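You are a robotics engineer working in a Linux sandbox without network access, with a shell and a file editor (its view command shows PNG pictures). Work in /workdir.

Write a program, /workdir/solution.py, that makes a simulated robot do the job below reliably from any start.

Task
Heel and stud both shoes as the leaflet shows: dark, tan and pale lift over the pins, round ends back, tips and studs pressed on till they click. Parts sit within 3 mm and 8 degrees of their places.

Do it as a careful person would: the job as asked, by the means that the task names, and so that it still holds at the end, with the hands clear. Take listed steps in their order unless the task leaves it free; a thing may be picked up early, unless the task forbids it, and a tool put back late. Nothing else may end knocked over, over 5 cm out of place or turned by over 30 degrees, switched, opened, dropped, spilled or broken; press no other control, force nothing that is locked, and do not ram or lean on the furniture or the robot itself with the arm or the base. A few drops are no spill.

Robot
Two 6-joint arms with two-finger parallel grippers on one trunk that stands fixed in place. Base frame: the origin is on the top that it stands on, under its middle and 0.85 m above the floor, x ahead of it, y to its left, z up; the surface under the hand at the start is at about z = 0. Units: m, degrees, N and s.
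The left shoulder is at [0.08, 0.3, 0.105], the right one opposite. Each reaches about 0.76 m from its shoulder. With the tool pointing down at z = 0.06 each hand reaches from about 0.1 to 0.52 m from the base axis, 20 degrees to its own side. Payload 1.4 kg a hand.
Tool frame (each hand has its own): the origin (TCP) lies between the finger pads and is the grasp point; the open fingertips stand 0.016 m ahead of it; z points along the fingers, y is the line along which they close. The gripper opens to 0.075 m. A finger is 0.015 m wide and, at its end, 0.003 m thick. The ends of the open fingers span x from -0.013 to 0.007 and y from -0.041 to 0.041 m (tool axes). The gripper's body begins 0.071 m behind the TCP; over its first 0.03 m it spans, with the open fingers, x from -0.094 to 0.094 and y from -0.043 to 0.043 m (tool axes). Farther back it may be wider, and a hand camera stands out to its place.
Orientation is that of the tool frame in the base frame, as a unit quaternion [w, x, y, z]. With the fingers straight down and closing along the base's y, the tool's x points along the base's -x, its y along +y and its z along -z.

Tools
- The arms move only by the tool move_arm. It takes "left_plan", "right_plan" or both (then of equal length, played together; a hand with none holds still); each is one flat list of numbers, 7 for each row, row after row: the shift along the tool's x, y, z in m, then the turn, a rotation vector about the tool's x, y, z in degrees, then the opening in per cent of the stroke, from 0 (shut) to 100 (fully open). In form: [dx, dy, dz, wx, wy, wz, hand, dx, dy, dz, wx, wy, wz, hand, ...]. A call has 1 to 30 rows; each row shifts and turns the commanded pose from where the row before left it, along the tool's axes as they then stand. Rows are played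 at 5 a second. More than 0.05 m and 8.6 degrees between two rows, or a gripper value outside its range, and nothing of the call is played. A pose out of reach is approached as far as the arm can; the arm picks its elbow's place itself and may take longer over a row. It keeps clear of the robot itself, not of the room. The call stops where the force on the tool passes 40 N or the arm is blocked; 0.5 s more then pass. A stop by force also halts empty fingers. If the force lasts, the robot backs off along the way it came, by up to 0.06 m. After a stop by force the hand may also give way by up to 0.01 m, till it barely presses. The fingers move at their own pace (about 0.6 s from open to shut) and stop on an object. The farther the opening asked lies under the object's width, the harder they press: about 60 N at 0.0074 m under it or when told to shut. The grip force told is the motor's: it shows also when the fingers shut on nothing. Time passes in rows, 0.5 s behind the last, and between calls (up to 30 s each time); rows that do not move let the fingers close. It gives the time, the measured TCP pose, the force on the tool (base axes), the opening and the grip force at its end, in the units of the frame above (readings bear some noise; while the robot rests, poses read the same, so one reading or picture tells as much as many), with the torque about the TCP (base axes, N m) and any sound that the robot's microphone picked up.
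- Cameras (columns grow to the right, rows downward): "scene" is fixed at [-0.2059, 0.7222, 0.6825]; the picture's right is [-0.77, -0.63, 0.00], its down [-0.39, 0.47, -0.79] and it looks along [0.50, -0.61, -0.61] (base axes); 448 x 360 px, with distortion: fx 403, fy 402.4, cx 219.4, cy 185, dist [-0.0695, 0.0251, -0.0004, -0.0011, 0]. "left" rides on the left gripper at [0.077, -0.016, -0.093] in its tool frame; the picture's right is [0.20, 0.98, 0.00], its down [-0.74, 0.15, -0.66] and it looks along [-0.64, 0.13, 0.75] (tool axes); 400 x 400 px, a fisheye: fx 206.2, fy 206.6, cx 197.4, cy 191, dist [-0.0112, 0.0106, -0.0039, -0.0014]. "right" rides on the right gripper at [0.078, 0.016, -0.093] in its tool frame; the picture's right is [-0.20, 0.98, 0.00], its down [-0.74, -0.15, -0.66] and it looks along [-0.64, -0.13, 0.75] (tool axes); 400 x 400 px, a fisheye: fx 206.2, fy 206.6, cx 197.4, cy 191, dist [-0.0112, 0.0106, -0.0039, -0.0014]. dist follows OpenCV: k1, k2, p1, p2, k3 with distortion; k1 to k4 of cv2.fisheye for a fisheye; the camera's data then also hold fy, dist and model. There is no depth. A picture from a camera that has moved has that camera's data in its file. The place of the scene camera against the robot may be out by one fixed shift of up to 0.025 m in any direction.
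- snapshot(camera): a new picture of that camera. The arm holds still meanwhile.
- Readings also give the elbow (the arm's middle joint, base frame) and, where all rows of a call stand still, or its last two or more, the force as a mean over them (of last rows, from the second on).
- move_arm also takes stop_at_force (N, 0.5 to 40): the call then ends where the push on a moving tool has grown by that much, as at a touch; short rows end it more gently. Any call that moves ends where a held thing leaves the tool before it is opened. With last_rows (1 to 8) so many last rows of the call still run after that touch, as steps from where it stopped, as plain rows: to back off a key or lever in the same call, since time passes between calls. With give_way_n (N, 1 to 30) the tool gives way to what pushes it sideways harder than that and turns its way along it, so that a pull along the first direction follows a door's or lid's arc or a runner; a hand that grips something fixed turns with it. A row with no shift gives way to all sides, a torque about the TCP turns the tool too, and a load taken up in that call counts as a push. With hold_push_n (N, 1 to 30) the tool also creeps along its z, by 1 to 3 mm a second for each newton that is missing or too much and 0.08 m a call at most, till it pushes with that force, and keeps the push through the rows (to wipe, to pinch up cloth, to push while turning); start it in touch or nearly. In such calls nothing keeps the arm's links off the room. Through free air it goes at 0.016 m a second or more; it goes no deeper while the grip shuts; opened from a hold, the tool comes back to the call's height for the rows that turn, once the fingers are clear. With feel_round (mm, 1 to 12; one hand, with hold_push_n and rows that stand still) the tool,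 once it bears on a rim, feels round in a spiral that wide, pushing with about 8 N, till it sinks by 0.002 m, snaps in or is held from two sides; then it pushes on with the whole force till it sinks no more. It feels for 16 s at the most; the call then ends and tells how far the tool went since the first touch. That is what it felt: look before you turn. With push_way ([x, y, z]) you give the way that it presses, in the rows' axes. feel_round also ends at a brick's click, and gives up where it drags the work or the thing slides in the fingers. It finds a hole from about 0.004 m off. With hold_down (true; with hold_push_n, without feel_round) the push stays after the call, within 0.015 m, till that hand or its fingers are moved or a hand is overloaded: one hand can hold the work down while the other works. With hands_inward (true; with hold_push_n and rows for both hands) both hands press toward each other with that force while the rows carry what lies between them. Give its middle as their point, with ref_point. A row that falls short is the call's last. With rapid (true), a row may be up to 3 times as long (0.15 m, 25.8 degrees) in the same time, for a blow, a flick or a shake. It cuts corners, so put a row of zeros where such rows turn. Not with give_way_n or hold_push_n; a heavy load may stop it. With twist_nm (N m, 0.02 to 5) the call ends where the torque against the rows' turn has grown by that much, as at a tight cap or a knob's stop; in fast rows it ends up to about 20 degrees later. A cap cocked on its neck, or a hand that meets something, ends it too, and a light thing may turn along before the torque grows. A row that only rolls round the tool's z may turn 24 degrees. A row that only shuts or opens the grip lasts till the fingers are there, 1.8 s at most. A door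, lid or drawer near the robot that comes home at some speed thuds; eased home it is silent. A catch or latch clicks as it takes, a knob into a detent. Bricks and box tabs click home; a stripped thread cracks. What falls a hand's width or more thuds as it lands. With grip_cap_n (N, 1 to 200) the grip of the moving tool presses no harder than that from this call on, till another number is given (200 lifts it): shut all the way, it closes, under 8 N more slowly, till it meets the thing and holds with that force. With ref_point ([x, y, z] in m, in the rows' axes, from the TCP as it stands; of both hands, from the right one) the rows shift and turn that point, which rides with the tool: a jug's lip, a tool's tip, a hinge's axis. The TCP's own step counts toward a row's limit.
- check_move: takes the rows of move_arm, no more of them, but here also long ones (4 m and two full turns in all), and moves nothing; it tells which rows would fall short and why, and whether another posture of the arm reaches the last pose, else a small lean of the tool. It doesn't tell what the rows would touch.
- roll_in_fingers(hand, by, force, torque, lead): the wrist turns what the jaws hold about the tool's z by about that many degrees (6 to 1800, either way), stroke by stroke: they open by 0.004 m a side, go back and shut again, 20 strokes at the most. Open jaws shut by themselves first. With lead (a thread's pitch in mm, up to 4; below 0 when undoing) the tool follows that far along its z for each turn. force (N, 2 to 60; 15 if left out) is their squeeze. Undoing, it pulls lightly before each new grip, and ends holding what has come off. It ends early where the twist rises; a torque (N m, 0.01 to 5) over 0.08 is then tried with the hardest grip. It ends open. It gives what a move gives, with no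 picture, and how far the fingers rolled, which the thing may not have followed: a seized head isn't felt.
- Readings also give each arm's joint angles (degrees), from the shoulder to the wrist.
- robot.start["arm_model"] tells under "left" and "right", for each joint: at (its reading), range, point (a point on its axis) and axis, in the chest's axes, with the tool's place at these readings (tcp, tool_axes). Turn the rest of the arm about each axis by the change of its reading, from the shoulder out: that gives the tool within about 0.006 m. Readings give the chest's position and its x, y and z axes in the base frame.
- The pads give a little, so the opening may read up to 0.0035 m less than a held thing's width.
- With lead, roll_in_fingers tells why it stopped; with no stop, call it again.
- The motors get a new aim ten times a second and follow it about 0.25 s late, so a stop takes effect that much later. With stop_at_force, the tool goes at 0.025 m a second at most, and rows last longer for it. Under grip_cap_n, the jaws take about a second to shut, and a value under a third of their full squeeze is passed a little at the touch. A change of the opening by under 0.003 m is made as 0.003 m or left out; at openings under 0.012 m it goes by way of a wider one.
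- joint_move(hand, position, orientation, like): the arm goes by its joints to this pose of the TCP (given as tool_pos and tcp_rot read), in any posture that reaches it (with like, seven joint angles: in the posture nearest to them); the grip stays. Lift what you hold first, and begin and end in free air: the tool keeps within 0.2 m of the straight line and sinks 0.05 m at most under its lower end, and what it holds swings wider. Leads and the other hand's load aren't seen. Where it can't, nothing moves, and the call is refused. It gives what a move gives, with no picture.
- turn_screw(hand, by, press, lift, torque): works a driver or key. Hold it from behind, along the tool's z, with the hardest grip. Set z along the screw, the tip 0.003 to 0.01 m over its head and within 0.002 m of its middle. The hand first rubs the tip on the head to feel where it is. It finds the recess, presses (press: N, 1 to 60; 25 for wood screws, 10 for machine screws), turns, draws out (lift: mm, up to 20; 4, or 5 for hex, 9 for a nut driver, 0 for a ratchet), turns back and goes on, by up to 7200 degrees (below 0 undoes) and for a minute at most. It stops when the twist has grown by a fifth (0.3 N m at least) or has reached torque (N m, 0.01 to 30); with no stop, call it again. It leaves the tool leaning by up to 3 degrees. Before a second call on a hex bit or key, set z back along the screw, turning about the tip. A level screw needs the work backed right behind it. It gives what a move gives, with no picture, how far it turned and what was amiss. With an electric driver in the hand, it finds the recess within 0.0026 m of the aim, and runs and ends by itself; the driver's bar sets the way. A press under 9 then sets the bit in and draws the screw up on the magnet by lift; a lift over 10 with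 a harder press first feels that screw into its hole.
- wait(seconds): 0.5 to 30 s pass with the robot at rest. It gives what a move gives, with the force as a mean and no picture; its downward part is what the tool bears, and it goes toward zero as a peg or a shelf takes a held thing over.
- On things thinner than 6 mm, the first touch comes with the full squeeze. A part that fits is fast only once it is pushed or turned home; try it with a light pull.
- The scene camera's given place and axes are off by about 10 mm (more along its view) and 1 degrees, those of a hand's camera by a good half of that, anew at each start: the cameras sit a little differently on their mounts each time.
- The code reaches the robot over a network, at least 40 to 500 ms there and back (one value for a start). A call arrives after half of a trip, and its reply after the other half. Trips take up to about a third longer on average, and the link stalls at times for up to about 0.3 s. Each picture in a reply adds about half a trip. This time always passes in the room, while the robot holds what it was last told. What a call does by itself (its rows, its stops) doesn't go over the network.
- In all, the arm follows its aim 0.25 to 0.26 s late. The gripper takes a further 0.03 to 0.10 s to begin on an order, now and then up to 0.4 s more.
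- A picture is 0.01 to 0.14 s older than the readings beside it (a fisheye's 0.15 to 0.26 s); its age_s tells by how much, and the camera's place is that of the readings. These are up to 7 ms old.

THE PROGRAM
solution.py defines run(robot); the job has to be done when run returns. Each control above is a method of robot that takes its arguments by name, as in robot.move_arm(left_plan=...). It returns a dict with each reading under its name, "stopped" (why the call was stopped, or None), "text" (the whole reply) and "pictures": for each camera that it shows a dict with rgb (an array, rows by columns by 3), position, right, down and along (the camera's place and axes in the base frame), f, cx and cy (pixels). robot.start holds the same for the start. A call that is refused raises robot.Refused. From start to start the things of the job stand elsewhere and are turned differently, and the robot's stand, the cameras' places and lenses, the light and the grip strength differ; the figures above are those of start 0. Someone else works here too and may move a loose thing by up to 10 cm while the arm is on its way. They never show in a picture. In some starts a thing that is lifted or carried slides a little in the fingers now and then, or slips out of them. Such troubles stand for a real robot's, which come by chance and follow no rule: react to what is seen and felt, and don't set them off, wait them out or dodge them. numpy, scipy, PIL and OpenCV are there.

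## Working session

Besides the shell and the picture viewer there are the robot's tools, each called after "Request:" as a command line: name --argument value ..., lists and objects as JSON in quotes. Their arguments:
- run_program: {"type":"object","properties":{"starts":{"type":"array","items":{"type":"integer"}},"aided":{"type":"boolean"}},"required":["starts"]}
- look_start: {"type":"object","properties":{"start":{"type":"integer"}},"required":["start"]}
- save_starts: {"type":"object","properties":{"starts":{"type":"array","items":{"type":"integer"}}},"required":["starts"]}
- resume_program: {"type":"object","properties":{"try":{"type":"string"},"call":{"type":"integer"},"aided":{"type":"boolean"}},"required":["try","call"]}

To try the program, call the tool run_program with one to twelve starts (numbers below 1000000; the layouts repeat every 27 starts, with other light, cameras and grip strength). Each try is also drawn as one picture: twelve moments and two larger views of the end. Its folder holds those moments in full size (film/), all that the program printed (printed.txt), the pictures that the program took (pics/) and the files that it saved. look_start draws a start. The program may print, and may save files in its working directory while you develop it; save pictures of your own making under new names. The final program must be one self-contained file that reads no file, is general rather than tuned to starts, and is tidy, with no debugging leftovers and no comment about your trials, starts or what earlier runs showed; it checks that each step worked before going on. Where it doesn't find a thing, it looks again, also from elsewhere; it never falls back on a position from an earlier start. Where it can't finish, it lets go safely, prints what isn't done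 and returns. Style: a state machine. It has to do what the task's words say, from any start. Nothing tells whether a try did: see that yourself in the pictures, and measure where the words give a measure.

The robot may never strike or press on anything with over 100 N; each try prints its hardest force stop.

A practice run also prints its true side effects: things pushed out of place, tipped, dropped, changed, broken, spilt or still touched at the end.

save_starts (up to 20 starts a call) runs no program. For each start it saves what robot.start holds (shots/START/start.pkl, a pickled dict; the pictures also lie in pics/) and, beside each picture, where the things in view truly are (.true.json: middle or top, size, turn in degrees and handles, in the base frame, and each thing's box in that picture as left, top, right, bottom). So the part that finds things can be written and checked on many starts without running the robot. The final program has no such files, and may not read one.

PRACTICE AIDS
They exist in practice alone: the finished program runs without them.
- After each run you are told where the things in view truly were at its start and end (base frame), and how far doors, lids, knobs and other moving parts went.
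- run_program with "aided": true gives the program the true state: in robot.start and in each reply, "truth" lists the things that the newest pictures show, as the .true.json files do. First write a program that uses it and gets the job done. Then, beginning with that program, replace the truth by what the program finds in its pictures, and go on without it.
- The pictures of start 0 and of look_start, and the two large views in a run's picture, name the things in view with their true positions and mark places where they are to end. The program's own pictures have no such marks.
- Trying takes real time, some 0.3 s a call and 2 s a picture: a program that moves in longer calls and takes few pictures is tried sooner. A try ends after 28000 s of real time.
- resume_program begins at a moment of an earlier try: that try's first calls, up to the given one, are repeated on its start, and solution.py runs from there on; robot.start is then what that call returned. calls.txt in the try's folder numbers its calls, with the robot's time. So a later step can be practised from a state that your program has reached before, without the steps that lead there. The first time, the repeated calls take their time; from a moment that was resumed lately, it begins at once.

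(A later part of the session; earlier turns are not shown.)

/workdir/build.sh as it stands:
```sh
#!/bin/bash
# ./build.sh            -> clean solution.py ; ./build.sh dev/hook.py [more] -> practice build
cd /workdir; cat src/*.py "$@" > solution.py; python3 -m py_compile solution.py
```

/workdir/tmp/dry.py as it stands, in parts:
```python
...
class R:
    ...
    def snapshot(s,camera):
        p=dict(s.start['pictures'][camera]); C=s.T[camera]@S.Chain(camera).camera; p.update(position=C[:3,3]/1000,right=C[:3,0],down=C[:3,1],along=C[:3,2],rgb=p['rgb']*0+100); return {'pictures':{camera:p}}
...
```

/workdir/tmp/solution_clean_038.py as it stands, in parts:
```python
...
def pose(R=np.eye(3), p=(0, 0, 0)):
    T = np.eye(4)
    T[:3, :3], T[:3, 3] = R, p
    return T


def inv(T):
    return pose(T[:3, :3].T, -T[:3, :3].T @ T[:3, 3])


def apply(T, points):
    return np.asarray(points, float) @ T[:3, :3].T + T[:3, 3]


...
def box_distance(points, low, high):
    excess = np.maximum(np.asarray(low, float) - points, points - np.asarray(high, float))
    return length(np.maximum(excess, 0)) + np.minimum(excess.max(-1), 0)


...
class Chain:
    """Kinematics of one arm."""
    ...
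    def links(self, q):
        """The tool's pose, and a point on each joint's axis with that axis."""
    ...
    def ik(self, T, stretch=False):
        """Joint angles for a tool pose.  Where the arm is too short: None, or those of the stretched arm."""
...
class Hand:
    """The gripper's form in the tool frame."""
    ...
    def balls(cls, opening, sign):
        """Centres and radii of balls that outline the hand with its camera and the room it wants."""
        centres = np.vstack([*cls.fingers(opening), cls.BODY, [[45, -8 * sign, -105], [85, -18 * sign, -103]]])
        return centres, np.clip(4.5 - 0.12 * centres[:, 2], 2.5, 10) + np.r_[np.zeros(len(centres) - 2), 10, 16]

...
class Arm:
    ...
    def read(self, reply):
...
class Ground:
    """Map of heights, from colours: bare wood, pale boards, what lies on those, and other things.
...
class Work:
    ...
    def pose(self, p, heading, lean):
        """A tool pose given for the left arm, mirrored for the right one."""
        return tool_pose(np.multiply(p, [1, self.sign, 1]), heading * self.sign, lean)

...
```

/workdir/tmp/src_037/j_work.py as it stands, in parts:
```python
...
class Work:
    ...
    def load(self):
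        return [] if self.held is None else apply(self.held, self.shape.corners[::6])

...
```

```bash
cd /workdir && cat src/i_bench.py
```

```text
# ---------------------------------------------------------------------------- what is in an arm's way

class Part:
    """A loose part and what is known about it.

    It is `plain` once its form has shown clearly, and `low` once it is known not to be a knob on some tall thing.
    """

    def __init__(self, shape, T):
        self.shape, self.T = shape, T
        self.seen, self.plain, self.low, self.sightline = 1, True, True, None
        self.failures, self.bad_grips = 0, []
        self.outline, self.evidence, self.ceiling = None, 0, np.inf

    @property
    def middle(self):
        return apply(self.T, self.shape.middle)

    @property
    def on_shoe(self):
        return self.T[2, 3] > 80

    def confirm(self, other, eye):
        """Take in that a later picture, from this eye, shows the same part."""
        self.seen, self.plain = min(self.seen + 1, 3), self.plain or other.plain
        if not self.low:
            below, above = length(np.cross(self.sightline - eye, unit(other.middle - eye)))
            self.low = other.low or above > below + 8

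    def overlaps(self, other):
        return length((self.middle - other.middle)[:2]) < self.shape.radius

    def distance(self, points):
        if self.shape is STUD:
            return length(points - self.middle) - 11
        return box_distance(apply(inv(self.T), points), self.shape.low - 5 * UP, self.shape.high + 5 * UP)


class Ground:
    """Map of heights, from colours: bare wood, pale boards, what lies on those, and other things.

    Other things count as low at their rims and as tall farther in; so does what has not been seen,
    and what lies well beyond the farthest part, since a cream housing looks much like wood.
    The leaflet, ahead on the left, leans back.  The green eyelet press is known by its build:
    PRESS holds its base, table, ram, head, column and lever as boxes, from the base's near corner.
    """
    PITCH = 2
    TOPS, SLOPES = np.array([[8, 0], [18, 0], [40, 0], [900, 0], [900, 0.45]]).T[..., None]
    PRESS = np.array([[0, -120, -20, 238, 0, 21], [16, -112, 0, 116, -8, 43], [53, -72, 0, 77, -48, 215],
                      [42, -85, 106, 238, -35, 174], [148, -87, 0, 225, -33, 205], [75, -78, 170, 170, -42, 255],
                      [-10, -78, 222, 75, -42, 315], [-125, -80, 280, -10, -40, 395]])

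    def __init__(self, open_corners):
        self.points = level_grid(np.arange(-100, 760, self.PITCH), np.arange(-760, 760, self.PITCH), 8)
        size = self.points.shape[:2]
        self.warmth, self.weight, self.green = np.zeros(size), np.zeros(size), np.zeros(size, bool)
        self.fixtures, self.footprints = np.zeros(size, bool), np.zeros(size, np.uint8)
        self.corners = list(open_corners)
        self.open = self.within(self.corners, 45)
        self.rebuild([])

    def cells(self, points):
        cells = np.round((np.asarray(points)[..., :2] - self.points[0, 0, :2]) / self.PITCH).astype(int)
        return np.clip(cells, 0, np.array(self.points.shape[:2]) - 1)

    def within(self, corners, margin):
        mask = np.zeros(self.points.shape[:2], np.uint8)
        cv2.fillConvexPoly(mask, cv2.convexHull(self.cells(corners)[:, ::-1].astype(np.int32)), 1)
        return self.PITCH * depth_in(mask == 0) <= margin

    def excuse(self, T, box, margin):
        """Leave a box at pose T, whose form is known, and its shadow out of the map."""
        self.fixtures |= self.within(apply(T, list(product(*box.T))), margin)

    def add(self, view):
        """Take in the colours of a picture, which count the more the steeper they are seen."""
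        colour, seen = view.at(self.points)
        red, green, blue = np.moveaxis(colour, -1, 0)
        warmth = (red - blue) / (green + 1)
        steepness = unit(view.pose[:3, 3] - self.points)[..., 2]
        plain = seen & (steepness > 0.45) & (green > 0.45 * view.light) & (red > 0.92 * green) & (warmth < 0.8)
        self.weight += plain * steepness ** 10
        self.warmth += plain * steepness ** 10 * warmth
        self.green |= seen & (steepness > 0.45) & (green > 1.35 * red) & (green > 0.2 * view.light)

    def find_press(self):
        """The corner of the press's base that points to the robot's middle, or None."""
        green = morph(self.green & (self.weight == 0) & (self.points[..., 1] < -350), cv2.MORPH_OPEN, 3)
        if green.sum() > 600:
            groups = cv2.connectedComponents(morph(green, cv2.MORPH_DILATE, 15).view(np.uint8))[1] * green
            x, y, _ = self.points[groups == np.bincount(groups[green]).argmax()].T
            edge = np.percentile(y, 97)
            corner = np.sort(x[y > edge - 40])[5]
            return np.array([corner, np.sort(y[x < corner + 120])[-12], 0])

    def board(self, warmth):
        """Masks of the pale patches with a sharp rim, and of the rectangle round the largest group of them.

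        They are sought near the known parts; only the main patch is followed farther to the sides.
        """
        spread = np.vstack([np.add(self.corners, [0, side * 90]) for side in (1, -1)])
        near, wide = (self.within(corners, 45) & (self.weight > 0.02) & ~self.fixtures
                      for corners in (self.corners, spread))
        values, split = warmth[near], 0.33
        for _ in range(5):
            if (values < split).any() and (values > split).any():
                split = (np.percentile(values[values < split], 30) + np.median(values[values > split])) / 2
        patches = cv2.connectedComponents(morph(wide & (warmth < split), cv2.MORPH_OPEN, 5).view(np.uint8))[1]
        pale, farther = np.zeros_like(near), np.zeros_like(near)
        for patch in sorted((patches * near == k + 1 for k in range(patches.max())), key=lambda patch: -patch.sum()):
            rim = morph(patch, cv2.MORPH_DILATE, 9) & near & (warmth > split)
            if patch.sum() <= 120 or not rim.any():
                continue
            level = np.median(warmth[patch])
            if not pale.any() and np.median(warmth[rim]) > level + 0.13:
                pale, farther = patch, morph(patches == patches[patch][0], cv2.MORPH_OPEN, 13)
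            elif np.median(warmth[rim]) > level + 0.13 and abs(level - np.median(warmth[pale])) < 0.05:
                pale |= patch
        if not pale.any():
            return pale, pale
        pale |= farther
        groups = cv2.connectedComponents(morph(pale, cv2.MORPH_DILATE, 25).view(np.uint8))[1] * pale
        members = self.points[groups == np.bincount(groups[pale]).argmax(), :2]
        return pale, self.within(cv2.boxPoints(cv2.minAreaRect(members.astype(np.float32))), 0)

    def rebuild(self, parts):
        """Work out the solids of each height anew, leaving out the places of the known parts."""
        for part in parts:
            radius = int((part.shape.radius + 6) / self.PITCH)
            cv2.circle(self.footprints, self.cells(part.middle)[::-1].tolist(), radius, 1, -1)
        self.corners += [part.middle[:2] for part in parts if part.seen > 1 and part.low]
        plain, footprints = self.weight > 0, self.fixtures | (self.footprints > 0)
        warmth = self.warmth / (self.weight + 1e-9)
        pale, board = self.board(warmth)
        level = np.median(warmth[pale]) if pale.any() else 0.15
        cold, wood = plain & (warmth < level + 0.1), morph(plain & (warmth > level + 0.06), cv2.MORPH_OPEN, 5)
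        groups = cv2.connectedComponents(wood.view(np.uint8))[1]
        x, y = self.points[..., 0], self.points[..., 1]
        other = ~(board | wood & np.isin(groups, groups[self.open]) & (x < np.max(self.corners, 0)[0] + 95))
        self.press = self.find_press()
        if self.press is not None:
            other &= ~self.within(self.press[:2] + [[-5, 5], [245, 5], [245, -140], [-5, -140]], 6)
        tall = (self.PITCH * depth_in(other) > 22) & ~self.open & ~footprints
        leaflet = tall & (x > 420) & (y > 60) & (y < 520)
        other = morph(other & ~footprints, cv2.MORPH_OPEN, 9)
        raised = morph(board & ~cold & ~footprints, cv2.MORPH_OPEN, 7)
        self.fields = self.PITCH * np.array([depth_in(~solid) - depth_in(solid)
                                             for solid in (board, raised, other, tall & ~leaflet, leaflet)])

    def is_open(self, point):
        """Whether a point lies between the arms' bases and their hands' first places, where no device can stand."""
        return self.open[tuple(self.cells(point))]

    def beside(self, points):
        """Level distances of points from the solids of each height."""
        cells = self.cells(points)
        return self.fields[:, cells[..., 0], cells[..., 1]]

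    def distance(self, points, floor):
        """Distance of points from the table and from all that is higher than `floor` for each."""
        z = points[:, 2]
        beside = self.beside(points) + self.SLOPES * np.maximum(z - 40, 0)
        above = z - self.TOPS
        distance = np.hypot(np.maximum(beside, 0), np.maximum(above, 0)) + np.minimum(np.maximum(beside, above), 0)
        distance = np.minimum(np.where(self.TOPS > floor, distance, 99).min(0), np.where(floor < 0, z, 99))
        return np.minimum(distance, self.from_press(points))

    def from_press(self, points):
        if self.press is None:
            return np.full(len(points), 999.0)
        return box_distance(points[:, None] - self.press, self.PRESS[:, :3], self.PRESS[:, 3:]).min(1)


class Bench:
    """The table as one arm knows it, and that arm's ways over it."""
    PLATE = np.array([[20, 208, -20], [104, 392, 10]])
    HEIGHTS, ASIDES = (50, 75, 105, 140, 175, 200, 225, 250), (0, 70, 130, -50)

    def __init__(self, arm, jack):
        self.arm, self.jack = arm, jack
        self.parts, self.bumps, self.came, self.to_jack = [], [], [], None
        self.ground = Ground([p[:2] * [1, side] for p in (arm.chain.base, arm.tool[:3, 3]) for side in (1, -1)])

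    def mark_known(self):
        """Leave the jack's base and the arm's own mounting plate out of the map."""
        belief = self.arm.belief
        self.ground.excuse(belief.thing(Belief.JACK), Jack.BASE, 28)
        self.ground.excuse(belief.stand(), self.PLATE * [1, self.arm.chain.sign, 1], 15)

    def strike(self, part):
        """Take a part off the list, and with it any entry for the same place."""
        self.parts = [other for other in self.parts if not part.overlaps(other)]

    def enter(self, part):
        self.strike(part)
        self.parts.append(part)

    def flanked(self, part):
        """Whether a part lies against the press, which hides some of its rim."""
        return 4 < self.ground.from_press(part.middle[None])[0] < 20

    def distance(self, points, but=None):
        """Distance of points from the robot's stand, the jack and the parts but one."""
        folded = apply(inv(self.arm.belief.stand()), points)
        folded[..., 1] = np.abs(folded[..., 1])
        distances = [column_distance(folded, [-30, 0], 40, 900), column_distance(folded, [60, 300], 45, 150),
                     box_distance(folded, *self.PLATE)]
        if self.to_jack is None:
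            distances.append(box_distance(points, [60, -180, 0], [480, 220, 150]))
        else:
            distances.append(self.jack.distance(apply(self.to_jack, points)))
        return np.min(distances + [part.distance(points) for part in self.parts if part is not but], 0)

    def gaps(self, q, opening, but=None, load=(), floor=-1):
        """Room left round each ball of the hand and its load, and till the robot would refuse to come nearer its base.

        Fingertips may touch what is under `floor`.
        """
        chain, belief = self.arm.chain, self.arm.belief
        centres, radii = Hand.balls(opening, chain.sign)
        centres, radii = np.vstack([centres, *load]), np.r_[radii, np.full(len(load), 4)]
        T, joints, _ = chain.links(q + belief.x[Belief.OFFSET])
        motor = joints[4] + 55 * unit((joints[3] - joints[1]) * [1, 1, 0]) - 10 * UP
        forearm = 0.7 * joints[3] + 0.3 * joints[2]
        points = apply(belief.stand(), np.vstack([apply(T, centres), joints[3:5], motor, forearm]))
        floors = np.r_[np.where(centres[:, 2] > -10, floor, -1), -1, -1, -1, -1]
        distances = np.minimum(self.distance(points, but), self.ground.distance(points, floors))
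        spans = length((apply(chain.fk(q), [[-44, 0, -80], chain.camera[:3, 3]]) - chain.base)[:, :2])
        bumps = [4 * (np.abs(q - bump)[:4].max() - 5) for bump in self.bumps]
        return np.r_[distances - np.r_[radii, 45, 45, 40, 40], (spans - [143, 93]) / 2, bumps]

    def cost(self, T, opening, but=None, floor=-1, load=()):
        """How bad a tool pose is: infinite out of reach, large where the hand comes near things."""
        q = self.arm.belief.joints(T)
        margin = self.arm.chain.margin(q)
        if margin < 1:
            return np.inf
        lack = np.maximum(-self.gaps(q, opening, but, load, floor), 0)
        strain = 2 * max(7 - margin, 0) + 40 * max(3 - margin, 0) ** 2 + (q[5] / 60) ** 2
        return lack.max() ** 2 + lack.sum() / 4 + strain

    def spots(self, part):
        """A few places, well apart, with flat and free ground for a part and room for the hand."""
        room = part.shape.radius + 14
        points = self.ground.points[::5, ::5].reshape(-1, 3)
        offset = points - self.arm.chain.base
        points = points[(abs(length(offset[:, :2]) - 275) < 85) & (offset[:, 0] > 90)]
        board, *higher = self.ground.beside(points)
        points[:, 2] = 8 * (board < 0)
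        things = [self.distance(points + height * UP, part) for height in (8, 70, 120)]
        free = np.min([abs(board), *higher, *things, self.ground.from_press(points)], 0)
        rank = (length(points - part.middle) / 20 + 5 * np.maximum(room - free, 0) - np.minimum(free, 2.5 * room) / 3
                + np.maximum(np.abs(points[:, 1]) - 330, 0) / 5 + np.maximum(110 - things[2], 0) / 5)
        spots = []
        for k in np.argsort(rank)[:600]:
            if len(spots) < 5 and free[k] > 0.62 * room and all(length(points[k] - other) > 70 for other in spots):
                spots.append(points[k])
        return spots

    def way_up(self, T, height, aside):
        """Joint angles from a pose up to a height, and toward the middle of the arm's side or (below 0) outward."""
        toward = unit((self.arm.chain.base + 200 * X * (aside > 0) - T[:3, 3]) * [1, 1, 0])
        step = aside * toward + max(height - T[2, 3], 0) * UP
        return self.arm.line(shifted(T, step), 30, T) if length(step) > 3 else []

    def routes(self, T, goal, lack):
        """Yield the ways to a pose that are clear enough, the best first: up, across in a line or a bow, and down."""
        arm = self.arm
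        ends, at_ends = ((arm.tool, arm.q), (T, goal)), lack([arm.q, goal])

        def price(path, excused=0):
            lacks = lack(path)
            excess = np.maximum(lacks - excused, 0)
            return np.inf if lacks.max() > max(*at_ends, 10) + 5 else excess @ (excess + 8)

        @cache
        def leg(end, height, aside):
            path = [ends[end][1], *self.way_up(ends[end][0], height, aside)]
            return path, price(path, at_ends[end])

        heights = [0] + [height for height in self.HEIGHTS if height > min(arm.tool[2, 3], T[2, 3]) + 3]
        queue = sorted((height / 10 + np.abs(asides).sum() / 3 + 100 * abs(bow), 0, height, asides, bow)
                       for height, asides, bow in product(heights, product(self.ASIDES, repeat=2), (0, -0.4, 0.4)))
        crossings = 0
        while queue and queue[0][0] < np.inf:
            cost, stage, height, asides, bow = heapq.heappop(queue)
            (rise, up), (fall, down) = (leg(end, height, aside) for end, aside in enumerate(asides))
            if stage == 0:
                heapq.heappush(queue, (cost + up + down, 1, height, asides, bow))
            elif stage == 2 or crossings < 70:
                corner = rise[-1] + (fall[-1] - rise[-1]) * (0.5 + bow * np.array([1, -1, -1, -1, -1, 0]))
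                across = [rise[-1], *arm.ramp([rise[-1], corner, fall[-1]] if bow else [rise[-1], fall[-1]])]
                if stage == 2:
                    path = rise[:-1] + across + fall[-2::-1]
                    yield path[1:-1] + [goal + 0.3 * (path[-2] - goal), goal]
                else:
                    crossings += 1
                    halfway = np.add(across[:-1], across[1:]) / 2
                    heapq.heappush(queue, (cost + price([*across, *halfway]), 2, height, asides, bow))

    def way_to(self, T, grip=None, load=()):
        """Joint angles along the best way to a pose that the robot allows, or None."""
        arm = self.arm
        goal, opening = arm.belief.joints(T), max(arm.opening, grip or 0)
        if arm.chain.margin(goal) < -8:
            return None

        def lack(path):
            return np.array([max(10 - self.gaps(q, opening, load=load).min(), 0) for q in path])

        routes = self.routes(T, np.clip(goal, Chain.LOW + 1.5, Chain.HIGH - 1.5), lack)
        return next(filter(arm.passes, islice(routes, 20)), None)

    def drive(self, path, grip=None):
        """Follow a way, and remember it and where the arm struck something on it."""
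        arm = self.arm
        self.came = [arm.q, *path]
        try:
            arm.follow(path, grip)
        except Stopped as stop:
            self.bumps += [arm.q] * stop.struck
            raise
        arm.anchor()
        if np.abs(arm.q - path[-1]).max() > 6:
            arm.aim = arm.q.copy()
            raise Stopped('fell short')

    def park(self, load=()):
        """Go to the open middle of the arm's side.  An arm that is hemmed in first goes back the way it came."""
        T = tool_pose([300, 320 * self.arm.chain.sign, 150], 0, 15)
        path = self.way_to(T, load=load)
        if path is None and self.came:
            nearest = length(np.array(self.came) - self.arm.q).argmin()
            self.drive(self.arm.ramp([self.arm.q, *self.came[nearest::-1]]))
            self.came, path = [], self.way_to(T, load=load)
        if path is not None:
            self.drive(path)

    def travel(self, T, grip=None, load=()):
        """Go to a pose, if need be by way of the parking place.  False if there is no way."""
        path = self.way_to(T, grip, load)
        if path is None:
            self.park(load)
            path = self.way_to(T, grip, load)
        if path is not None:
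            self.drive(path, grip)
        return path is not None
```

```bash
cd /workdir && cat runs/038_start1005/pics/$(ls runs/038_start1005/pics | grep json | tail -1) | head -c 700; echo; ls runs/038_start1005/pics | tail -6; python3 - <<'E'
import json,glob,numpy as np,re
np.set_printoptions(precision=0,suppress=True,linewidth=200)
for f in sorted(glob.glob('runs/038_start1005/pics/*_right.json')):
    d=json.load(open(f)); p=np.array(d['position'])*1000
    if p[1]<-370: print(f[-14:-11],p,np.round(d['along'],2).tolist())
E
```

```text
{"position": [0.4491, -0.2307, 0.1649], "right": [0.772, -0.6353, 0.0182], "down": [-0.5738, -0.6844, 0.4499], "along": [-0.2734, -0.3577, -0.8929], "f": 206.2, "cx": 197.4, "cy": 191.0, "fy": 206.6, "dist": [-0.0112, 0.0106, -0.0039, -0.0014], "model": "fisheye", "age_s": 0.171}
994_right.json
994_right.png
996_right.json
996_right.png
999_right.json
999_right.png
598 [ 329. -412.  201.] [0.21, 0.11, -0.97]
600 [ 333. -410.  165.] [0.21, 0.11, -0.97]
602 [ 332. -412.  149.] [0.21, 0.11, -0.97]
604 [ 332. -410.  149.] [0.21, 0.11, -0.97]
606 [ 332. -412.  148.] [0.21, 0.11, -0.97]
608 [ 332. -412.  148.] [0.21, 0.11, -0.97]
612 [ 332. -410.  178.] [0.19, 0.12, -0.97]
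648 [ 408. -377.  185.] [0.08, 0.54, -0.84]
650 [ 407. -380.  149.] [0.08, 0.54, -0.84]
652 [ 409. -376.  130.] [0.07, 0.54, -0.84]
655 [ 409. -378.  160.] [0.07, 0.54, -0.84]
688 [ 384. -384.  192.] [0.18, 0.15, -0.97]
690 [ 386. -381.  156.] [0.18, 0.15, -0.97]
692 [ 386. -383.  142.] [0.18, 0.15, -0.97]
694 [ 386. -380.  142.] [0.18, 0.14, -0.97]
696 [ 385. -382.  142.] [0.18, 0.14, -0.97]
698 [ 385. -382.  142.] [0.18, 0.14, -0.97]
702 [ 387. -380.  169.] [0.18, 0.16, -0.97]
707 [ 385. -385.   70.] [0.27, 0.94, -0.22]
711 [ 384. -381.   77.] [0.26, 0.94, -0.21]
728 [ 389. -371.   88.] [0.27, 0.9, -0.34]
732 [ 383. -372.   96.] [0.26, 0.9, -0.36]
778 [ 289. -419.  194.] [0.21, 0.11, -0.97]
780 [ 290. -417.  159.] [0.21, 0.11, -0.97]
787 [ 291. -418.  196.] [0.22, 0.11, -0.97]
789 [ 290. -418.  159.] [0.21, 0.11, -0.97]
796 [ 296. -422.  197.] [0.18, 0.14, -0.97]
798 [ 293. -420.  158.] [0.18, 0.14, -0.97]
800 [ 293. -422.  148.] [0.18, 0.14, -0.97]
802 [ 292. -420.  148.] [0.19, 0.13, -0.97]
804 [ 292. -420.  147.] [0.19, 0.13, -0.97]
806 [ 292. -420.  147.] [0.19, 0.13, -0.97]
809 [ 298. -419.  174.] [0.21, 0.15, -0.97]
980 [ 383. -380.   91.] [0.29, 0.9, -0.33]
984 [ 381. -381.   94.] [0.29, 0.89, -0.34]
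```

```bash
cd /workdir && cat src/h_arm.py && sed -n 1,100p src/b_chain.py
```

```text
# ---------------------------------------------------------------------------- moving an arm

class Stopped(Exception):
    """A move ended before its last row."""

    @property
    def struck(self):
        return 'force' in str(self) or 'blocked' in str(self)

    @property
    def short(self):
        return str(self) == 'fell short'


class Arm:
    """One arm with its camera.  The joints are soft, so aims lead the wanted readings by their friction."""
    LAG, LAG_PER_LOAD = np.array([[0.22, 0.19, 0.15, 0.36, 0.26, 0.27], [0, 0.08, 0.1, 0.26, 1.2, 0]])
    GIVE = 1 / np.array([64, 64, 64, 8, 8, 8]) / RAD
    ROW_SHIFT, ROW_TURN = 45.0, 8.2

    def __init__(self, robot, side):
        self.robot, self.side = robot, side
        self.chain = Chain(side)
        self.belief = Belief(self.chain)
        self.friction = np.ones(6)
        self.q, self.way = None, np.zeros(6)
        self.grip, self.clicks = Hand.STROKE, 0
        self.read(robot.start)
        told = (inv(self.chain.fk(self.q)) @ View(robot.start['pictures'][side]).read)[:3, 3]
        if length(told - self.chain.camera[:3, 3]) > 2.5:
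            self.chain.camera[:3, 3] = told
        self.aim, self.trail = self.q.copy(), [self.q.copy()]

    @property
    def tool(self):
        return self.belief.tool(self.q, self.way)

    @property
    def camera(self):
        return self.tool @ self.belief.mount()

    def read(self, reply):
        w, x, y, z = reply[self.side + '_tcp_rot']
        place = np.asarray(reply[self.side + '_tool_pos']) * 1000
        self.update(self.chain.ik(pose(Rotation.from_quat([x, y, z, w]).as_matrix(), place), True))
        self.opening = reply[self.side + '_opening'] * 1000
        heard = str(reply.get('heard'))
        self.clicks += heard.count('snap') - heard.count('pop')
        self.clock = reply['clock']

    def update(self, q):
        if self.q is not None:
            travel = np.where(np.abs(q - self.q) > 0.1, q - self.q, 0)
            self.way = np.clip(self.way + travel / 0.17, -1, 1)
            self.belief.wander(travel)
        self.q = q

    def look(self):
        """Take a picture, and another if the arm had not yet come to rest."""
        for _ in range(3):
            view, before = View(self.robot.snapshot(camera=self.side)['pictures'][self.side]), self.q
            self.update(self.chain.ik(view.read @ inv(self.chain.camera), True))
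            if np.abs(self.q - before).max() < 0.6:
                break
        view.pose = self.camera
        for finger in Hand.fingers(self.opening):
            view.free &= ~view.cover(apply(inv(self.belief.mount()), finger), 2)
        return view

    def plan(self, aims):
        poses = [self.chain.fk(q) for q in aims]
        steps = [inv(before) @ after for before, after in zip(poses, poses[1:])]
        return [float(value) for step in steps
                for value in (*step[:3, 3] / 1000, *rotvec(step[:3, :3]), 100 * self.grip / Hand.STROKE)]

    def play(self, aims, grip=None, **options):
        """Command these joint angles, one a row, and an opening in mm."""
        self.grip = self.grip if grip is None else float(np.clip(grip, 0, Hand.STROKE))
        aims = self.ramp([self.aim, *aims], self.ROW_SHIFT + 4, self.ROW_TURN + 0.3)
        for first in range(0, len(aims), 30):
            rows = [self.aim, *aims[first:first + 30]]
            reply = self.robot.move_arm(**{self.side + '_plan': self.plan(rows)}, **options)
            self.read(reply)
            short = 'out of reach' in reply['text']
            done = np.argmin(length(np.array(rows) - self.q)) if reply['stopped'] or short else len(rows)
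            self.aim = self.q.copy() if reply['stopped'] or short else rows[-1]
            self.trail = self.trail[-90:] + rows[1:done]
            if short and not reply['stopped']:
                self.anchor()
            if reply['stopped'] or short and len(rows) > 2:
                raise Stopped(reply['stopped'] or 'fell short')

    def retreat(self, far):
        """Go back along the way that the arm came, till the tool is this far from here."""
        here, back = self.chain.fk(self.q)[:3, 3], [self.aim]
        while self.trail and length(self.chain.fk(back[-1])[:3, 3] - here) < far:
            back.append(self.trail.pop())
        trail = list(self.trail)
        try:
            self.play(back)
        finally:
            self.trail = trail

    def ramp(self, corners, shift=ROW_SHIFT, turn=ROW_TURN):
        """Joint angles that lead through the corners in steps no longer than given, without the first."""
        rows = []
        for a, b in zip(corners, corners[1:]):
            count = 1
            while True:
                poses = [self.chain.fk(q) for q in np.linspace(a, b, count + 1)]
                steps = np.array([difference(T, S) for S, T in zip(poses, poses[1:])])
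                excess = max(length(steps[:, :3]).max() / shift, length(steps[:, 3:]).max() / turn)
                if excess <= 1:
                    break
                count = max(count + 1, int(count * excess))
            rows += list(np.linspace(a, b, count + 1)[1:])
        return rows

    def usual_lag(self, q):
        return self.LAG + self.LAG_PER_LOAD * np.abs(self.chain.weight(q))

    def leading(self, path):
        """The aims that make the readings follow a path of joint angles, and the way that each joint turns last."""
        last, way, lead, aims = self.q, self.way, self.aim - self.q, []
        least, spare = self.friction * self.usual_lag(path[-1]), 0.6 * (np.abs(path[-1] - self.q).max() < 2.5)
        lag = np.clip(lead, [-least - spare, least], [-least, least + spare])
        for q in path:
            turning = np.abs(q - last) > 0.12
            way = np.where(turning, np.sign(q - last), way)
            last = np.where(turning, q, last)
            lead = np.where(turning, np.where(way > 0, lag[1], lag[0]), lead)
            aims.append(last + lead - self.belief.x[Belief.PLAY] * way * (last != self.q))
        return aims, way

    def follow(self, path, grip=None):
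        """Go along a path of joint angles, come to rest at its end, and learn the joints' friction from that."""
        start, (aims, way) = self.q, self.leading(path)
        self.play(aims + aims[-1:], grip)
        seen = np.clip(way * (self.aim - self.q) / self.usual_lag(path[-1]), 0.2, 1.9)
        self.friction += 0.1 * (seen - self.friction) * ((path[-1] - start) * way > 1)
        self.way = way

    def line(self, T, pace, start=None):
        """Joint angles along the straight way to the true tool pose T."""
        start = self.tool if start is None else start
        d = difference(T, start)
        count = int(max(length(d[:3]) / pace, length(d[3:]) / 7)) + 1
        path = [self.belief.joints(moved(start, d * (k + 1) / count)) for k in range(count)]
        return [np.clip(q, Chain.LOW + 2, Chain.HIGH - 2) for q in path if q is not None] or [self.q]

    def steer(self, T, pace=12.0, grip=None):
        self.follow(self.line(T, pace), grip)

    def anchor(self):
        """Tie the commanded pose, which drifts from call to call, to the aim again."""
        T, before = self.chain.fk(self.aim), self.q
        x, y, z, w = Rotation.from_matrix(T[:3, :3]).as_quat()
        with suppress(self.robot.Refused):
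            self.read(self.robot.joint_move(hand=self.side, position=(T[:3, 3] / 1000).tolist(),
                                            orientation=[w, x, y, z]))
        if np.abs(self.q - before).max() > 0.6:
            self.read(self.robot.wait(seconds=0.5))

    def objection(self, aims):
        """What the robot says about playing these aims."""
        try:
            return self.robot.check_move(**{self.side + '_plan': self.plan([self.aim, *aims])})['text']
        except self.robot.Refused:
            return ''

    def passes(self, path):
        """Whether the robot would let the arm follow a path of joint angles."""
        aims, pace = self.leading(path)[0], (len(path) + 29) // 30
        return 'fall short' not in self.objection(aims[::-pace][::-1])

    def allows(self, poses):
        """Whether the robot would let the tool pass through these true poses, once it is at the first."""
        path = [self.belief.joints(T) for T in poses]
        if any(q is None for q in path):
            return False
        text = self.objection([*np.linspace(self.aim, path[0], 4)[1:], *path[1:]])
        return not any(f'row {row}:' in text for row in range(3, 3 + len(poses)))

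    def pushing(self, q, at, force):
        """The aim that makes the tool point `at` push with a force while the joints stand at q."""
        return q + self.GIVE * self.chain.torques(q, at, force)

    def rise(self, height, pace=15.0, grip=None):
        """Go up or down.  An arm that is nearly stretched draws in as it rises."""
        inward = unit((self.chain.base - self.tool[:3, 3]) * [1, 1, 0])
        for share in (0, 0.25, 0.5):
            T = shifted(self.tool, height * UP + share * max(height, 0) * inward)
            q = self.belief.joints(T)
            if q is not None and q[2] > 33:
                break
        self.steer(T, pace, grip)

    def wobble(self, at, down, around):
        """Bear down on the tool point `at` while a sideways force goes round, swelling and fading."""
        forces = [around * min(1, (k + 1) / 4, (12 - k) / 4) * compass(72 * k) - down * UP for k in range(13)]
        self.play([self.pushing(self.q, at, force) for force in forces])

    def press(self, at, most):
        """Press on the tool point `at` ever harder till a click is heard, and ease off without pulling back."""
        q, clicks = self.q.copy(), self.clicks
        try:
            for force in np.linspace(most / 2, most, 3):
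                self.play(self.ramp([self.aim, self.pushing(q, at, -force * UP)], 15, 4))
                if self.clicks > clicks:
                    break
        except Stopped:
            return
        self.play(self.ramp([self.aim, self.pushing(q, at, -7 * UP)], 25, 6))

    def fingers(self, opening, **options):
        self.play([self.aim], opening, **options)


# ---------------------------------------------------------------------------- the robot's build

class Chain:
    """Kinematics of one arm."""
    UPPER, FORE, BEND, WRIST, SHOULDER = 264.0, 252.2, 13.76, 74.4, 20.0
    HAND = np.array([44.0, 0, 165.6])
    LOW = np.array([-148, -88, 2, -88, 2, -118.0])
    HIGH = np.array([173, 118, 175, 88, 178, 118.0])
    MASSES = np.array([1.05, 0.45, 0.4, 0.8])
    CARRIES = np.array([[0, 0, 0, 0], [1, 1, 1, 1], [0, 1, 1, 1], [0, 0, 1, 1], [0, 0, 0, 1], [0, 0, 0, 1]])

    def __init__(self, side):
        s = self.sign = 1.0 if side == 'left' else -1.0
        self.base = np.array([60, 300 * s, 105.0])
        axes = [[0.2026 * s, -0.7384, -0.6432], [0.9792, 0.1527 * s, 0.1332 * s], [0, -0.6569, 0.754]]
        self.camera = pose(nearest_rotation(axes), [77.42, -15.82 * s, -93.8])

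    def links(self, q):
        """The tool's pose, and a point on each joint's axis with that axis."""
        s = self.sign
        plane = rot(-s * q[0] * UP)
        shoulder = self.base + self.SHOULDER * plane[:, 0]
        elbow = shoulder + self.UPPER * plane @ rot(q[1] * Y)[:, 2]
        wrist = elbow + self.FORE * plane @ rot((q[1] + q[2] - self.BEND) * Y)[:, 2]
        pitched = plane @ rot((q[1] + q[2] + q[3]) * Y)
        knuckle = wrist + self.WRIST * pitched[:, 2]
        R = pitched @ rot(-s * (q[4] - 90) * X) @ rot(-s * q[5] * UP)
        points = np.array([self.base, shoulder, elbow, wrist, knuckle, knuckle])
        axes = np.array([-s * UP, plane[:, 1], plane[:, 1], plane[:, 1], -s * pitched[:, 0], -s * R[:, 2]])
        return pose(R, knuckle + R @ self.HAND), points, axes

    def fk(self, q):
        return self.links(q)[0]

    def ik(self, T, stretch=False):
        """Joint angles for a tool pose.  Where the arm is too short: None, or those of the stretched arm."""
        s, R = self.sign, T[:3, :3]
        w = T[:3, 3] - R @ self.HAND - self.base
        local = rot(-bearing(w) * UP) @ R
        pitch = np.arctan2(local[0, 2], local[2, 2]) % (2 * np.pi)
        side = -np.arcsin(np.clip(local[1, 2], -1, 1))
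        roll = np.arctan2(local[1, 0], local[1, 1])
        r = np.hypot(w[0], w[1]) - self.SHOULDER - self.WRIST * np.sin(pitch)
        z = w[2] - self.WRIST * np.cos(pitch)
        cosine = (r * r + z * z - self.UPPER ** 2 - self.FORE ** 2) / (2 * self.UPPER * self.FORE)
        if abs(cosine) > 1 and not stretch:
            return None
        cosine = np.clip(cosine, -1, 1)
        bend = np.arccos(cosine)
        lift = np.arctan2(r, z) - np.arctan2(self.FORE * np.sin(bend), self.UPPER + self.FORE * cosine)
        lift, bend, pitch, side, roll = np.array([lift, bend, pitch, side, roll]) / RAD
        bend += self.BEND
        return np.array([-s * bearing(w), lift, bend, pitch - lift - bend, 90 - s * side, -s * roll])

    def margin(self, q):
        return -np.inf if q is None else np.minimum(q - self.LOW, self.HIGH - q).min()

    def torques(self, q, at, force):
        """Joint torques (N m) of a force on the tool point `at`."""
        T, points, axes = self.links(q)
        return np.cross(axes, apply(T, at) - points) @ force / 1000

    def weight(self, q):
        """Joint torques (N m) of the arm's own weight."""
        T, points, axes = self.links(q)
        centres = np.vstack([points[2:5], apply(T, [-44, 0, -110])])
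        rise = np.cross(axes[:, None], centres[None] - points[:, None])[..., 2]
        return -0.00981 * (rise * self.CARRIES) @ self.MASSES


class Hand:
    """The gripper's form in the tool frame."""
    STROKE, TIP = 75.0, 15.7
    CORNERS = np.array([[7, 0, TIP], [-3.3, 0, TIP]])
    EDGE = np.array([[-38.3, 0, -29.3], [-29.6, 0, -17.3], [-21.5, 0, -5.3], [-12.3, 0, 6.7], [-3.3, 0, 15.7],
                     [7, 1.1, 15.7], [7, 3.3, 6.7], [7, 4.9, -3.3], [7, 6.7, -13.3], [7, 10.7, -23.3],
                     [7, 14.8, -33.3], [7, 19, -43.3]])
    ROOT = np.array([[7, 27, -60], [7, 0, -60], [-35, 27, -60], [-35, 13, -32], [-15, 6, -8], [-70, 0, -52],
                     [-70, 27, -60]])
    BODY = np.array([[x, y, z] for x in (8, -46, -98) for y in (-43, 0, 43) for z in (-62, -100)], float)

    @classmethod
    def fingers(cls, opening):
        finger = np.vstack([cls.EDGE, cls.ROOT]) + Y * opening / 2
        return np.array([finger, finger * [1, -1, 1]])

    @classmethod
    def balls(cls, opening, sign):
        """Centres and radii of balls that outline the hand with its camera and the room it wants."""
        centres = np.vstack([*cls.fingers(opening), cls.BODY, [[45, -8 * sign, -105], [85, -18 * sign, -103]]])
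        return centres, np.clip(4.5 - 0.12 * centres[:, 2], 2.5, 10) + np.r_[np.zeros(len(centres) - 2), 10, 16]

    @classmethod
    def pinch(cls, lean, depth):
        """The tool point that takes a part's middle when the lower finger corner is `depth` under it."""
        x = np.interp(lean, [-30, 0, 20, 35, 45], [-2, 1, 1.5, 4.4, 5])
        corner = ((cls.CORNERS[:, 0] - x) * np.sin(lean * RAD)).max()
        return np.array([x, 0, cls.TIP - (depth - corner) / np.cos(lean * RAD)])
```

```bash
cd /workdir && cat > tmp/stub.py <<'E'
def run(robot):
    r = robot.wait(seconds=0.5)
    print({k: r[k] for k in ('right_tool_pos', 'right_joint angles', 'right_elbow', 'right_force')})
E
cp tmp/stub.py solution.py; sed -n '592,616p;772,812p' runs/038_start1005/calls.txt | awk '{printf "%s:%s:%s  ", $1,$2,substr($4,1,5)}'
```

```text
592:766.0:check  593:766.8:check  594:773.0:move_  595:773.9:joint  596:774.1:snaps  597:777.4:move_  598:777.6:snaps  599:779.9:move_  600:780.1:snaps  601:781.5:move_  602:783.2:move_  603:783.4:snaps  604:784.1:check  605:788.5:move_  606:789.4:joint  607:789.6:snaps  608:791.3:move_  609:791.5:snaps  610:793.6:move_  611:797.0:move_  612:800.5:move_  613:800.6:snaps  614:802.4:move_  615:803.7:move_  616:805.0:move_  772:1024.5:wait  773:1024.9:check  774:1029.2:move_  775:1030.1:joint  776:1030.3:snaps  777:1030.9:check  778:1033.2:move_  779:1034.1:joint  780:1034.3:snaps  781:1034.7:check  782:1038.4:move_  783:1039.3:joint  784:1039.5:snaps  785:1039.9:check  786:1042.4:move_  787:1043.3:joint  788:1043.5:snaps  789:1044.5:check  790:1047.6:move_  791:1048.5:joint  792:1048.7:snaps  793:1050.5:check  794:1053.2:move_  795:1054.1:joint  796:1054.3:snaps  797:1055.7:check  798:1058.2:move_  799:1059.0:joint  800:1059.2:snaps  801:1061.0:check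  802:1062.3:move_  803:1063.2:joint  804:1063.4:snaps  805:1065.7:check  806:1066.1:check  807:1070.2:move_  808:1071.1:joint  809:1071.2:snaps  810:1073.7:move_  811:1073.9:snaps  812:1076.2:move_  
```

Request:
resume_program --try "038_start1005" --call 640

```text
start 1005: the program ran to its end; ended at 839 s after 1 calls; force stops 0; side effects: none; picture: runs/039_start1005/film.png
truly, at the start (base frame, m): shoe jack middle [0.279, 0.045, 0.07], turned -92.0 degrees; dark heel lift middle [0.239, 0.28, 0.013], turned -144.0 degrees; tan heel lift middle [0.36, 0.363, 0.013], turned -90.0 degrees; pale heel lift middle [0.445, 0.363, 0.013], turned -90.0 degrees; dark heel lift middle [0.359, 0.268, 0.013], turned -90.0 degrees; tan heel lift middle [0.444, 0.268, 0.013], turned -90.0 degrees; pale heel lift middle [0.235, 0.471, 0.013], turned 140.0 degrees; rubber heel tip middle [0.317, 0.458, 0.013], turned -90.0 degrees; sole stud middle [0.211, -0.235, 0.009], turned -91.0 degrees; sole stud middle [0.27, -0.247, 0.02], turned -90.0 degrees; sole stud middle [0.301, -0.278, 0.016], turned 89.0 degrees; sole stud middle [0.408, -0.373, 0.008], turned 126.0 degrees; rubber heel tip middle [0.415, 0.453, 0.013], turned 4.0 degrees; sole stud middle [0.315, -0.41, 0.008], turned 153.0 degrees; sole stud middle [0.396, -0.322, 0.008], turned 62.0 degrees; sole stud middle [0.357, -0.405, 0.008], turned 21.0 degrees
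truly, at the end (base frame, m): shoe jack middle [0.279, 0.045, 0.07], turned -92.0 degrees; dark heel lift middle [0.186, -0.051, 0.11], turned -92.0 degrees; tan heel lift middle [0.187, -0.051, 0.12], turned -92.0 degrees; pale heel lift middle [0.188, -0.052, 0.13], turned -91.0 degrees; dark heel lift middle [0.194, 0.148, 0.11], turned -92.0 degrees; tan heel lift middle [0.196, 0.148, 0.12], turned -92.0 degrees; pale heel lift middle [0.196, 0.148, 0.13], turned -92.0 degrees; rubber heel tip middle [0.189, -0.052, 0.14], turned -92.0 degrees; sole stud middle [0.342, -0.04, 0.137], turned -145.0 degrees; sole stud middle [0.308, 0.165, 0.137], turned -34.0 degrees; sole stud middle [0.35, 0.16, 0.137], turned 142.0 degrees; sole stud middle [0.408, -0.373, 0.008], turned 126.0 degrees; rubber heel tip middle [0.197, 0.148, 0.14], turned -92.0 degrees; sole stud middle [0.315, -0.41, 0.008], turned 153.0 degrees; sole stud middle [0.306, 0.123, 0.137], turned -10.0 degrees; stud board middle [0.304, -0.273, 0.009], turned -90.0 degrees
{'right_tool_pos': [0.407, -0.3658, 0.0221], 'right_joint angles': [10.2, 25.6, 0.0, 109.5, 48.3, 122.7, -78.7], 'right_elbow': [0.192, -0.2761, 0.3429], 'right_force': [0.5, 0.2, 4.4]}
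```

```bash
cd /workdir && python3 - <<'E'
import json,glob,numpy as np,re,os
np.set_printoptions(precision=0,suppress=True,linewidth=200)
fs=sorted((f for f in glob.glob('runs/038_start1005/pics/*.json') if not os.path.basename(f).startswith('000')),key=lambda f:int(os.path.basename(f).split('_')[0]))
calls=[l.split() for l in open('runs/038_start1005/calls.txt')]
sn=[c for c in calls if c[3]=='snapshot']
print(len(fs),len(sn))
for f,c in zip(fs,sn):
    d=json.load(open(f)); p=np.array(d['position'])*1000
    if 'right' in f and (p[1]<-345): print(os.path.basename(f)[:-11],'call',c[0],c[1],p,np.round(d['along'],1).tolist())
E
cat > tmp/stub.py <<'E'
def run(robot):
    r = robot.wait(seconds=0.5)
    print({k: r[k] for k in ('right_tool_pos', 'right_joint angles', 'right_elbow', 'right_force')})
    for camera in ('right', 'scene'):
        robot.snapshot(camera=camera)
E
cp tmp/stub.py solution.py
```

```text
288 288
598 call 548 708.4 [ 329. -412.  201.] [0.2, 0.1, -1.0]
600 call 550 711.3 [ 333. -410.  165.] [0.2, 0.1, -1.0]
602 call 552 713.6 [ 332. -412.  149.] [0.2, 0.1, -1.0]
604 call 554 715.4 [ 332. -410.  149.] [0.2, 0.1, -1.0]
606 call 556 717.1 [ 332. -412.  148.] [0.2, 0.1, -1.0]
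608 call 558 718.7 [ 332. -412.  148.] [0.2, 0.1, -1.0]
612 call 561 721.9 [ 332. -410.  178.] [0.2, 0.1, -1.0]
630 call 579 749.1 [ 302. -345.   83.] [0.9, 0.1, -0.4]
648 call 596 774.1 [ 408. -377.  185.] [0.1, 0.5, -0.8]
650 call 598 777.6 [ 407. -380.  149.] [0.1, 0.5, -0.8]
652 call 600 780.1 [ 409. -376.  130.] [0.1, 0.5, -0.8]
655 call 603 783.4 [ 409. -378.  160.] [0.1, 0.5, -0.8]
688 call 635 831.2 [ 384. -384.  192.] [0.2, 0.2, -1.0]
690 call 637 833.9 [ 386. -381.  156.] [0.2, 0.1, -1.0]
692 call 639 836.4 [ 386. -383.  142.] [0.2, 0.1, -1.0]
694 call 641 838.2 [ 386. -380.  142.] [0.2, 0.1, -1.0]
696 call 643 840.1 [ 385. -382.  142.] [0.2, 0.1, -1.0]
698 call 645 842.0 [ 385. -382.  142.] [0.2, 0.1, -1.0]
702 call 648 845.3 [ 387. -380.  169.] [0.2, 0.2, -1.0]
707 call 653 852.0 [ 385. -385.   70.] [0.3, 0.9, -0.2]
711 call 657 857.5 [ 384. -381.   77.] [0.3, 0.9, -0.2]
728 call 674 881.2 [ 389. -371.   88.] [0.3, 0.9, -0.3]
732 call 678 886.8 [ 383. -372.   96.] [0.3, 0.9, -0.4]
778 call 722 948.4 [ 289. -419.  194.] [0.2, 0.1, -1.0]
780 call 724 951.1 [ 290. -417.  159.] [0.2, 0.1, -1.0]
787 call 731 958.9 [ 291. -418.  196.] [0.2, 0.1, -1.0]
789 call 733 961.5 [ 290. -418.  159.] [0.2, 0.1, -1.0]
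796 call 740 969.8 [ 296. -422.  197.] [0.2, 0.1, -1.0]
798 call 742 972.5 [ 293. -420.  158.] [0.2, 0.1, -1.0]
800 call 744 974.9 [ 293. -422.  148.] [0.2, 0.1, -1.0]
802 call 746 977.1 [ 292. -420.  148.] [0.2, 0.1, -1.0]
804 call 748 979.4 [ 292. -420.  147.] [0.2, 0.1, -1.0]
806 call 750 981.6 [ 292. -420.  147.] [0.2, 0.1, -1.0]
809 call 753 985.0 [ 298. -419.  174.] [0.2, 0.2, -1.0]
980 call 920 1212.0 [ 383. -380.   91.] [0.3, 0.9, -0.3]
984 call 924 1217.4 [ 381. -381.   94.] [0.3, 0.9, -0.3]
```

Request:
resume_program --try "038_start1005" --call 640

```text
start 1005: the program ran to its end; ended at 840 s after 3 calls; force stops 0; side effects: none; picture: runs/040_start1005/film.png
truly, at the start (base frame, m): shoe jack middle [0.279, 0.045, 0.07], turned -92.0 degrees; dark heel lift middle [0.239, 0.28, 0.013], turned -144.0 degrees; tan heel lift middle [0.36, 0.363, 0.013], turned -90.0 degrees; pale heel lift middle [0.445, 0.363, 0.013], turned -90.0 degrees; dark heel lift middle [0.359, 0.268, 0.013], turned -90.0 degrees; tan heel lift middle [0.444, 0.268, 0.013], turned -90.0 degrees; pale heel lift middle [0.235, 0.471, 0.013], turned 140.0 degrees; rubber heel tip middle [0.317, 0.458, 0.013], turned -90.0 degrees; sole stud middle [0.211, -0.235, 0.009], turned -91.0 degrees; sole stud middle [0.27, -0.247, 0.02], turned -90.0 degrees; sole stud middle [0.301, -0.278, 0.016], turned 89.0 degrees; sole stud middle [0.408, -0.373, 0.008], turned 126.0 degrees; rubber heel tip middle [0.415, 0.453, 0.013], turned 4.0 degrees; sole stud middle [0.315, -0.41, 0.008], turned 153.0 degrees; sole stud middle [0.396, -0.322, 0.008], turned 62.0 degrees; sole stud middle [0.357, -0.405, 0.008], turned 21.0 degrees
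truly, at the end (base frame, m): shoe jack middle [0.279, 0.045, 0.07], turned -92.0 degrees; dark heel lift middle [0.186, -0.051, 0.11], turned -92.0 degrees; tan heel lift middle [0.187, -0.051, 0.12], turned -92.0 degrees; pale heel lift middle [0.188, -0.052, 0.13], turned -91.0 degrees; dark heel lift middle [0.194, 0.148, 0.11], turned -92.0 degrees; tan heel lift middle [0.196, 0.148, 0.12], turned -92.0 degrees; pale heel lift middle [0.196, 0.148, 0.13], turned -92.0 degrees; rubber heel tip middle [0.189, -0.052, 0.14], turned -92.0 degrees; sole stud middle [0.342, -0.04, 0.137], turned -145.0 degrees; sole stud middle [0.308, 0.165, 0.137], turned -34.0 degrees; sole stud middle [0.35, 0.16, 0.137], turned 142.0 degrees; sole stud middle [0.408, -0.373, 0.008], turned 126.0 degrees; rubber heel tip middle [0.197, 0.148, 0.14], turned -92.0 degrees; sole stud middle [0.315, -0.41, 0.008], turned 153.0 degrees; sole stud middle [0.348, 0.124, 0.137], turned 125.0 degrees; sole stud middle [0.306, 0.123, 0.137], turned -10.0 degrees
{'right_tool_pos': [0.407, -0.3658, 0.0221], 'right_joint angles': [10.2, 25.6, 0.0, 109.5, 48.3, 122.7, -78.7], 'right_elbow': [0.192, -0.2761, 0.3429], 'right_force': [0.5, 0.2, 4.4]}
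```

```bash
cd /workdir && cat > tmp/lever.py <<'E'
import json,glob,numpy as np,os,sys
exec(open('tmp/solution_clean_038.py').read())
np.set_printoptions(precision=0,suppress=True,linewidth=200)
run=sys.argv[1]
fs=sorted((f for f in glob.glob(f'runs/{run}/pics/*.json') if not os.path.basename(f).startswith('000')),key=lambda f:int(os.path.basename(f).split('_')[0]))
sn=[c for c in (l.split() for l in open(f'runs/{run}/calls.txt')) if c[3]=='snapshot']
ch=Chain('right'); corner=np.array([255,-420,0])
def dl(p): return box_distance(np.atleast_2d(p)[:,None]-corner,Ground.PRESS[5:,:3],Ground.PRESS[5:,3:]).min(1)
for f,c in zip(fs,sn):
    if 'right' not in f: continue
    d=json.load(open(f)); C=pose(np.array([d['right'],d['down'],d['along']]).T,np.array(d['position'])*1000)
    T=C@inv(ch.camera); q=ch.ik(T,True); _,J,_=ch.links(q)
    line=np.vstack([np.linspace(J[2],J[3],8),np.linspace(J[3],J[4],3),np.linspace(J[4],apply(T,[-44,0,-80]),4)])
    D=dl(line); B=dl(apply(T,Hand.balls(30,-1)[0]))
    if min(D.min()-40,B.min())<45: print(c[0],os.path.basename(f)[:-11],'tcp',T[:3,3],'q',q,'elb',J[2],'wr',J[3],'kn',J[4],'dmin %.0f @%d'%(D.min(),D.argmin()),'hand %.0f'%B.min())
E
python3 tmp/lever.py 038_start1005
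```

```text
342 382 tcp [ 239. -351.  155.] q [-15. -13. 109.  79.  92.   3.] elb [  20. -290.  362.] wr [ 262. -353.  398.] kn [ 268. -354.  324.] dmin 102 @14 hand 44
740 796 tcp [ 318. -406.   77.] q [  4.   0. 127.  53. 122. -85.] elb [  81. -298.  369.] wr [ 311. -281.  269.] kn [ 312. -281.  194.] dmin 145 @14 hand 41
759 816 tcp [ 234. -429.   52.] q [-17. -25. 144.  43. 128.  65.] elb [ -27. -273.  345.] wr [ 205. -345.  276.] kn [ 227. -352.  205.] dmin 95 @13 hand 39
763 820 tcp [ 233. -430.   59.] q [-17. -25. 143.  44. 129.  65.] elb [ -28. -273.  344.] wr [ 206. -346.  282.] kn [ 227. -352.  211.] dmin 90 @13 hand 35
792 850 tcp [ 239. -353.  157.] q [-15. -14. 109.  80.  93.   4.] elb [  19. -289.  362.] wr [ 261. -352.  400.] kn [ 267. -354.  326.] dmin 102 @14 hand 43
809 867 tcp [ 234. -440.   85.] q [-23. -27. 137.  48. 123.  57.] elb [ -30. -261.  341.] wr [ 200. -360.  310.] kn [ 225. -371.  241.] dmin 63 @14 hand 11
811 869 tcp [ 232. -438.   49.] q [-23. -25. 145.  39. 124.  57.] elb [ -24. -265.  344.] wr [ 199. -358.  274.] kn [ 224. -368.  205.] dmin 86 @13 hand 36
816 874 tcp [ 232. -438.   60.] q [-23. -26. 143.  42. 124.  58.] elb [ -27. -264.  343.] wr [ 200. -358.  286.] kn [ 224. -368.  216.] dmin 78 @13 hand 25
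```

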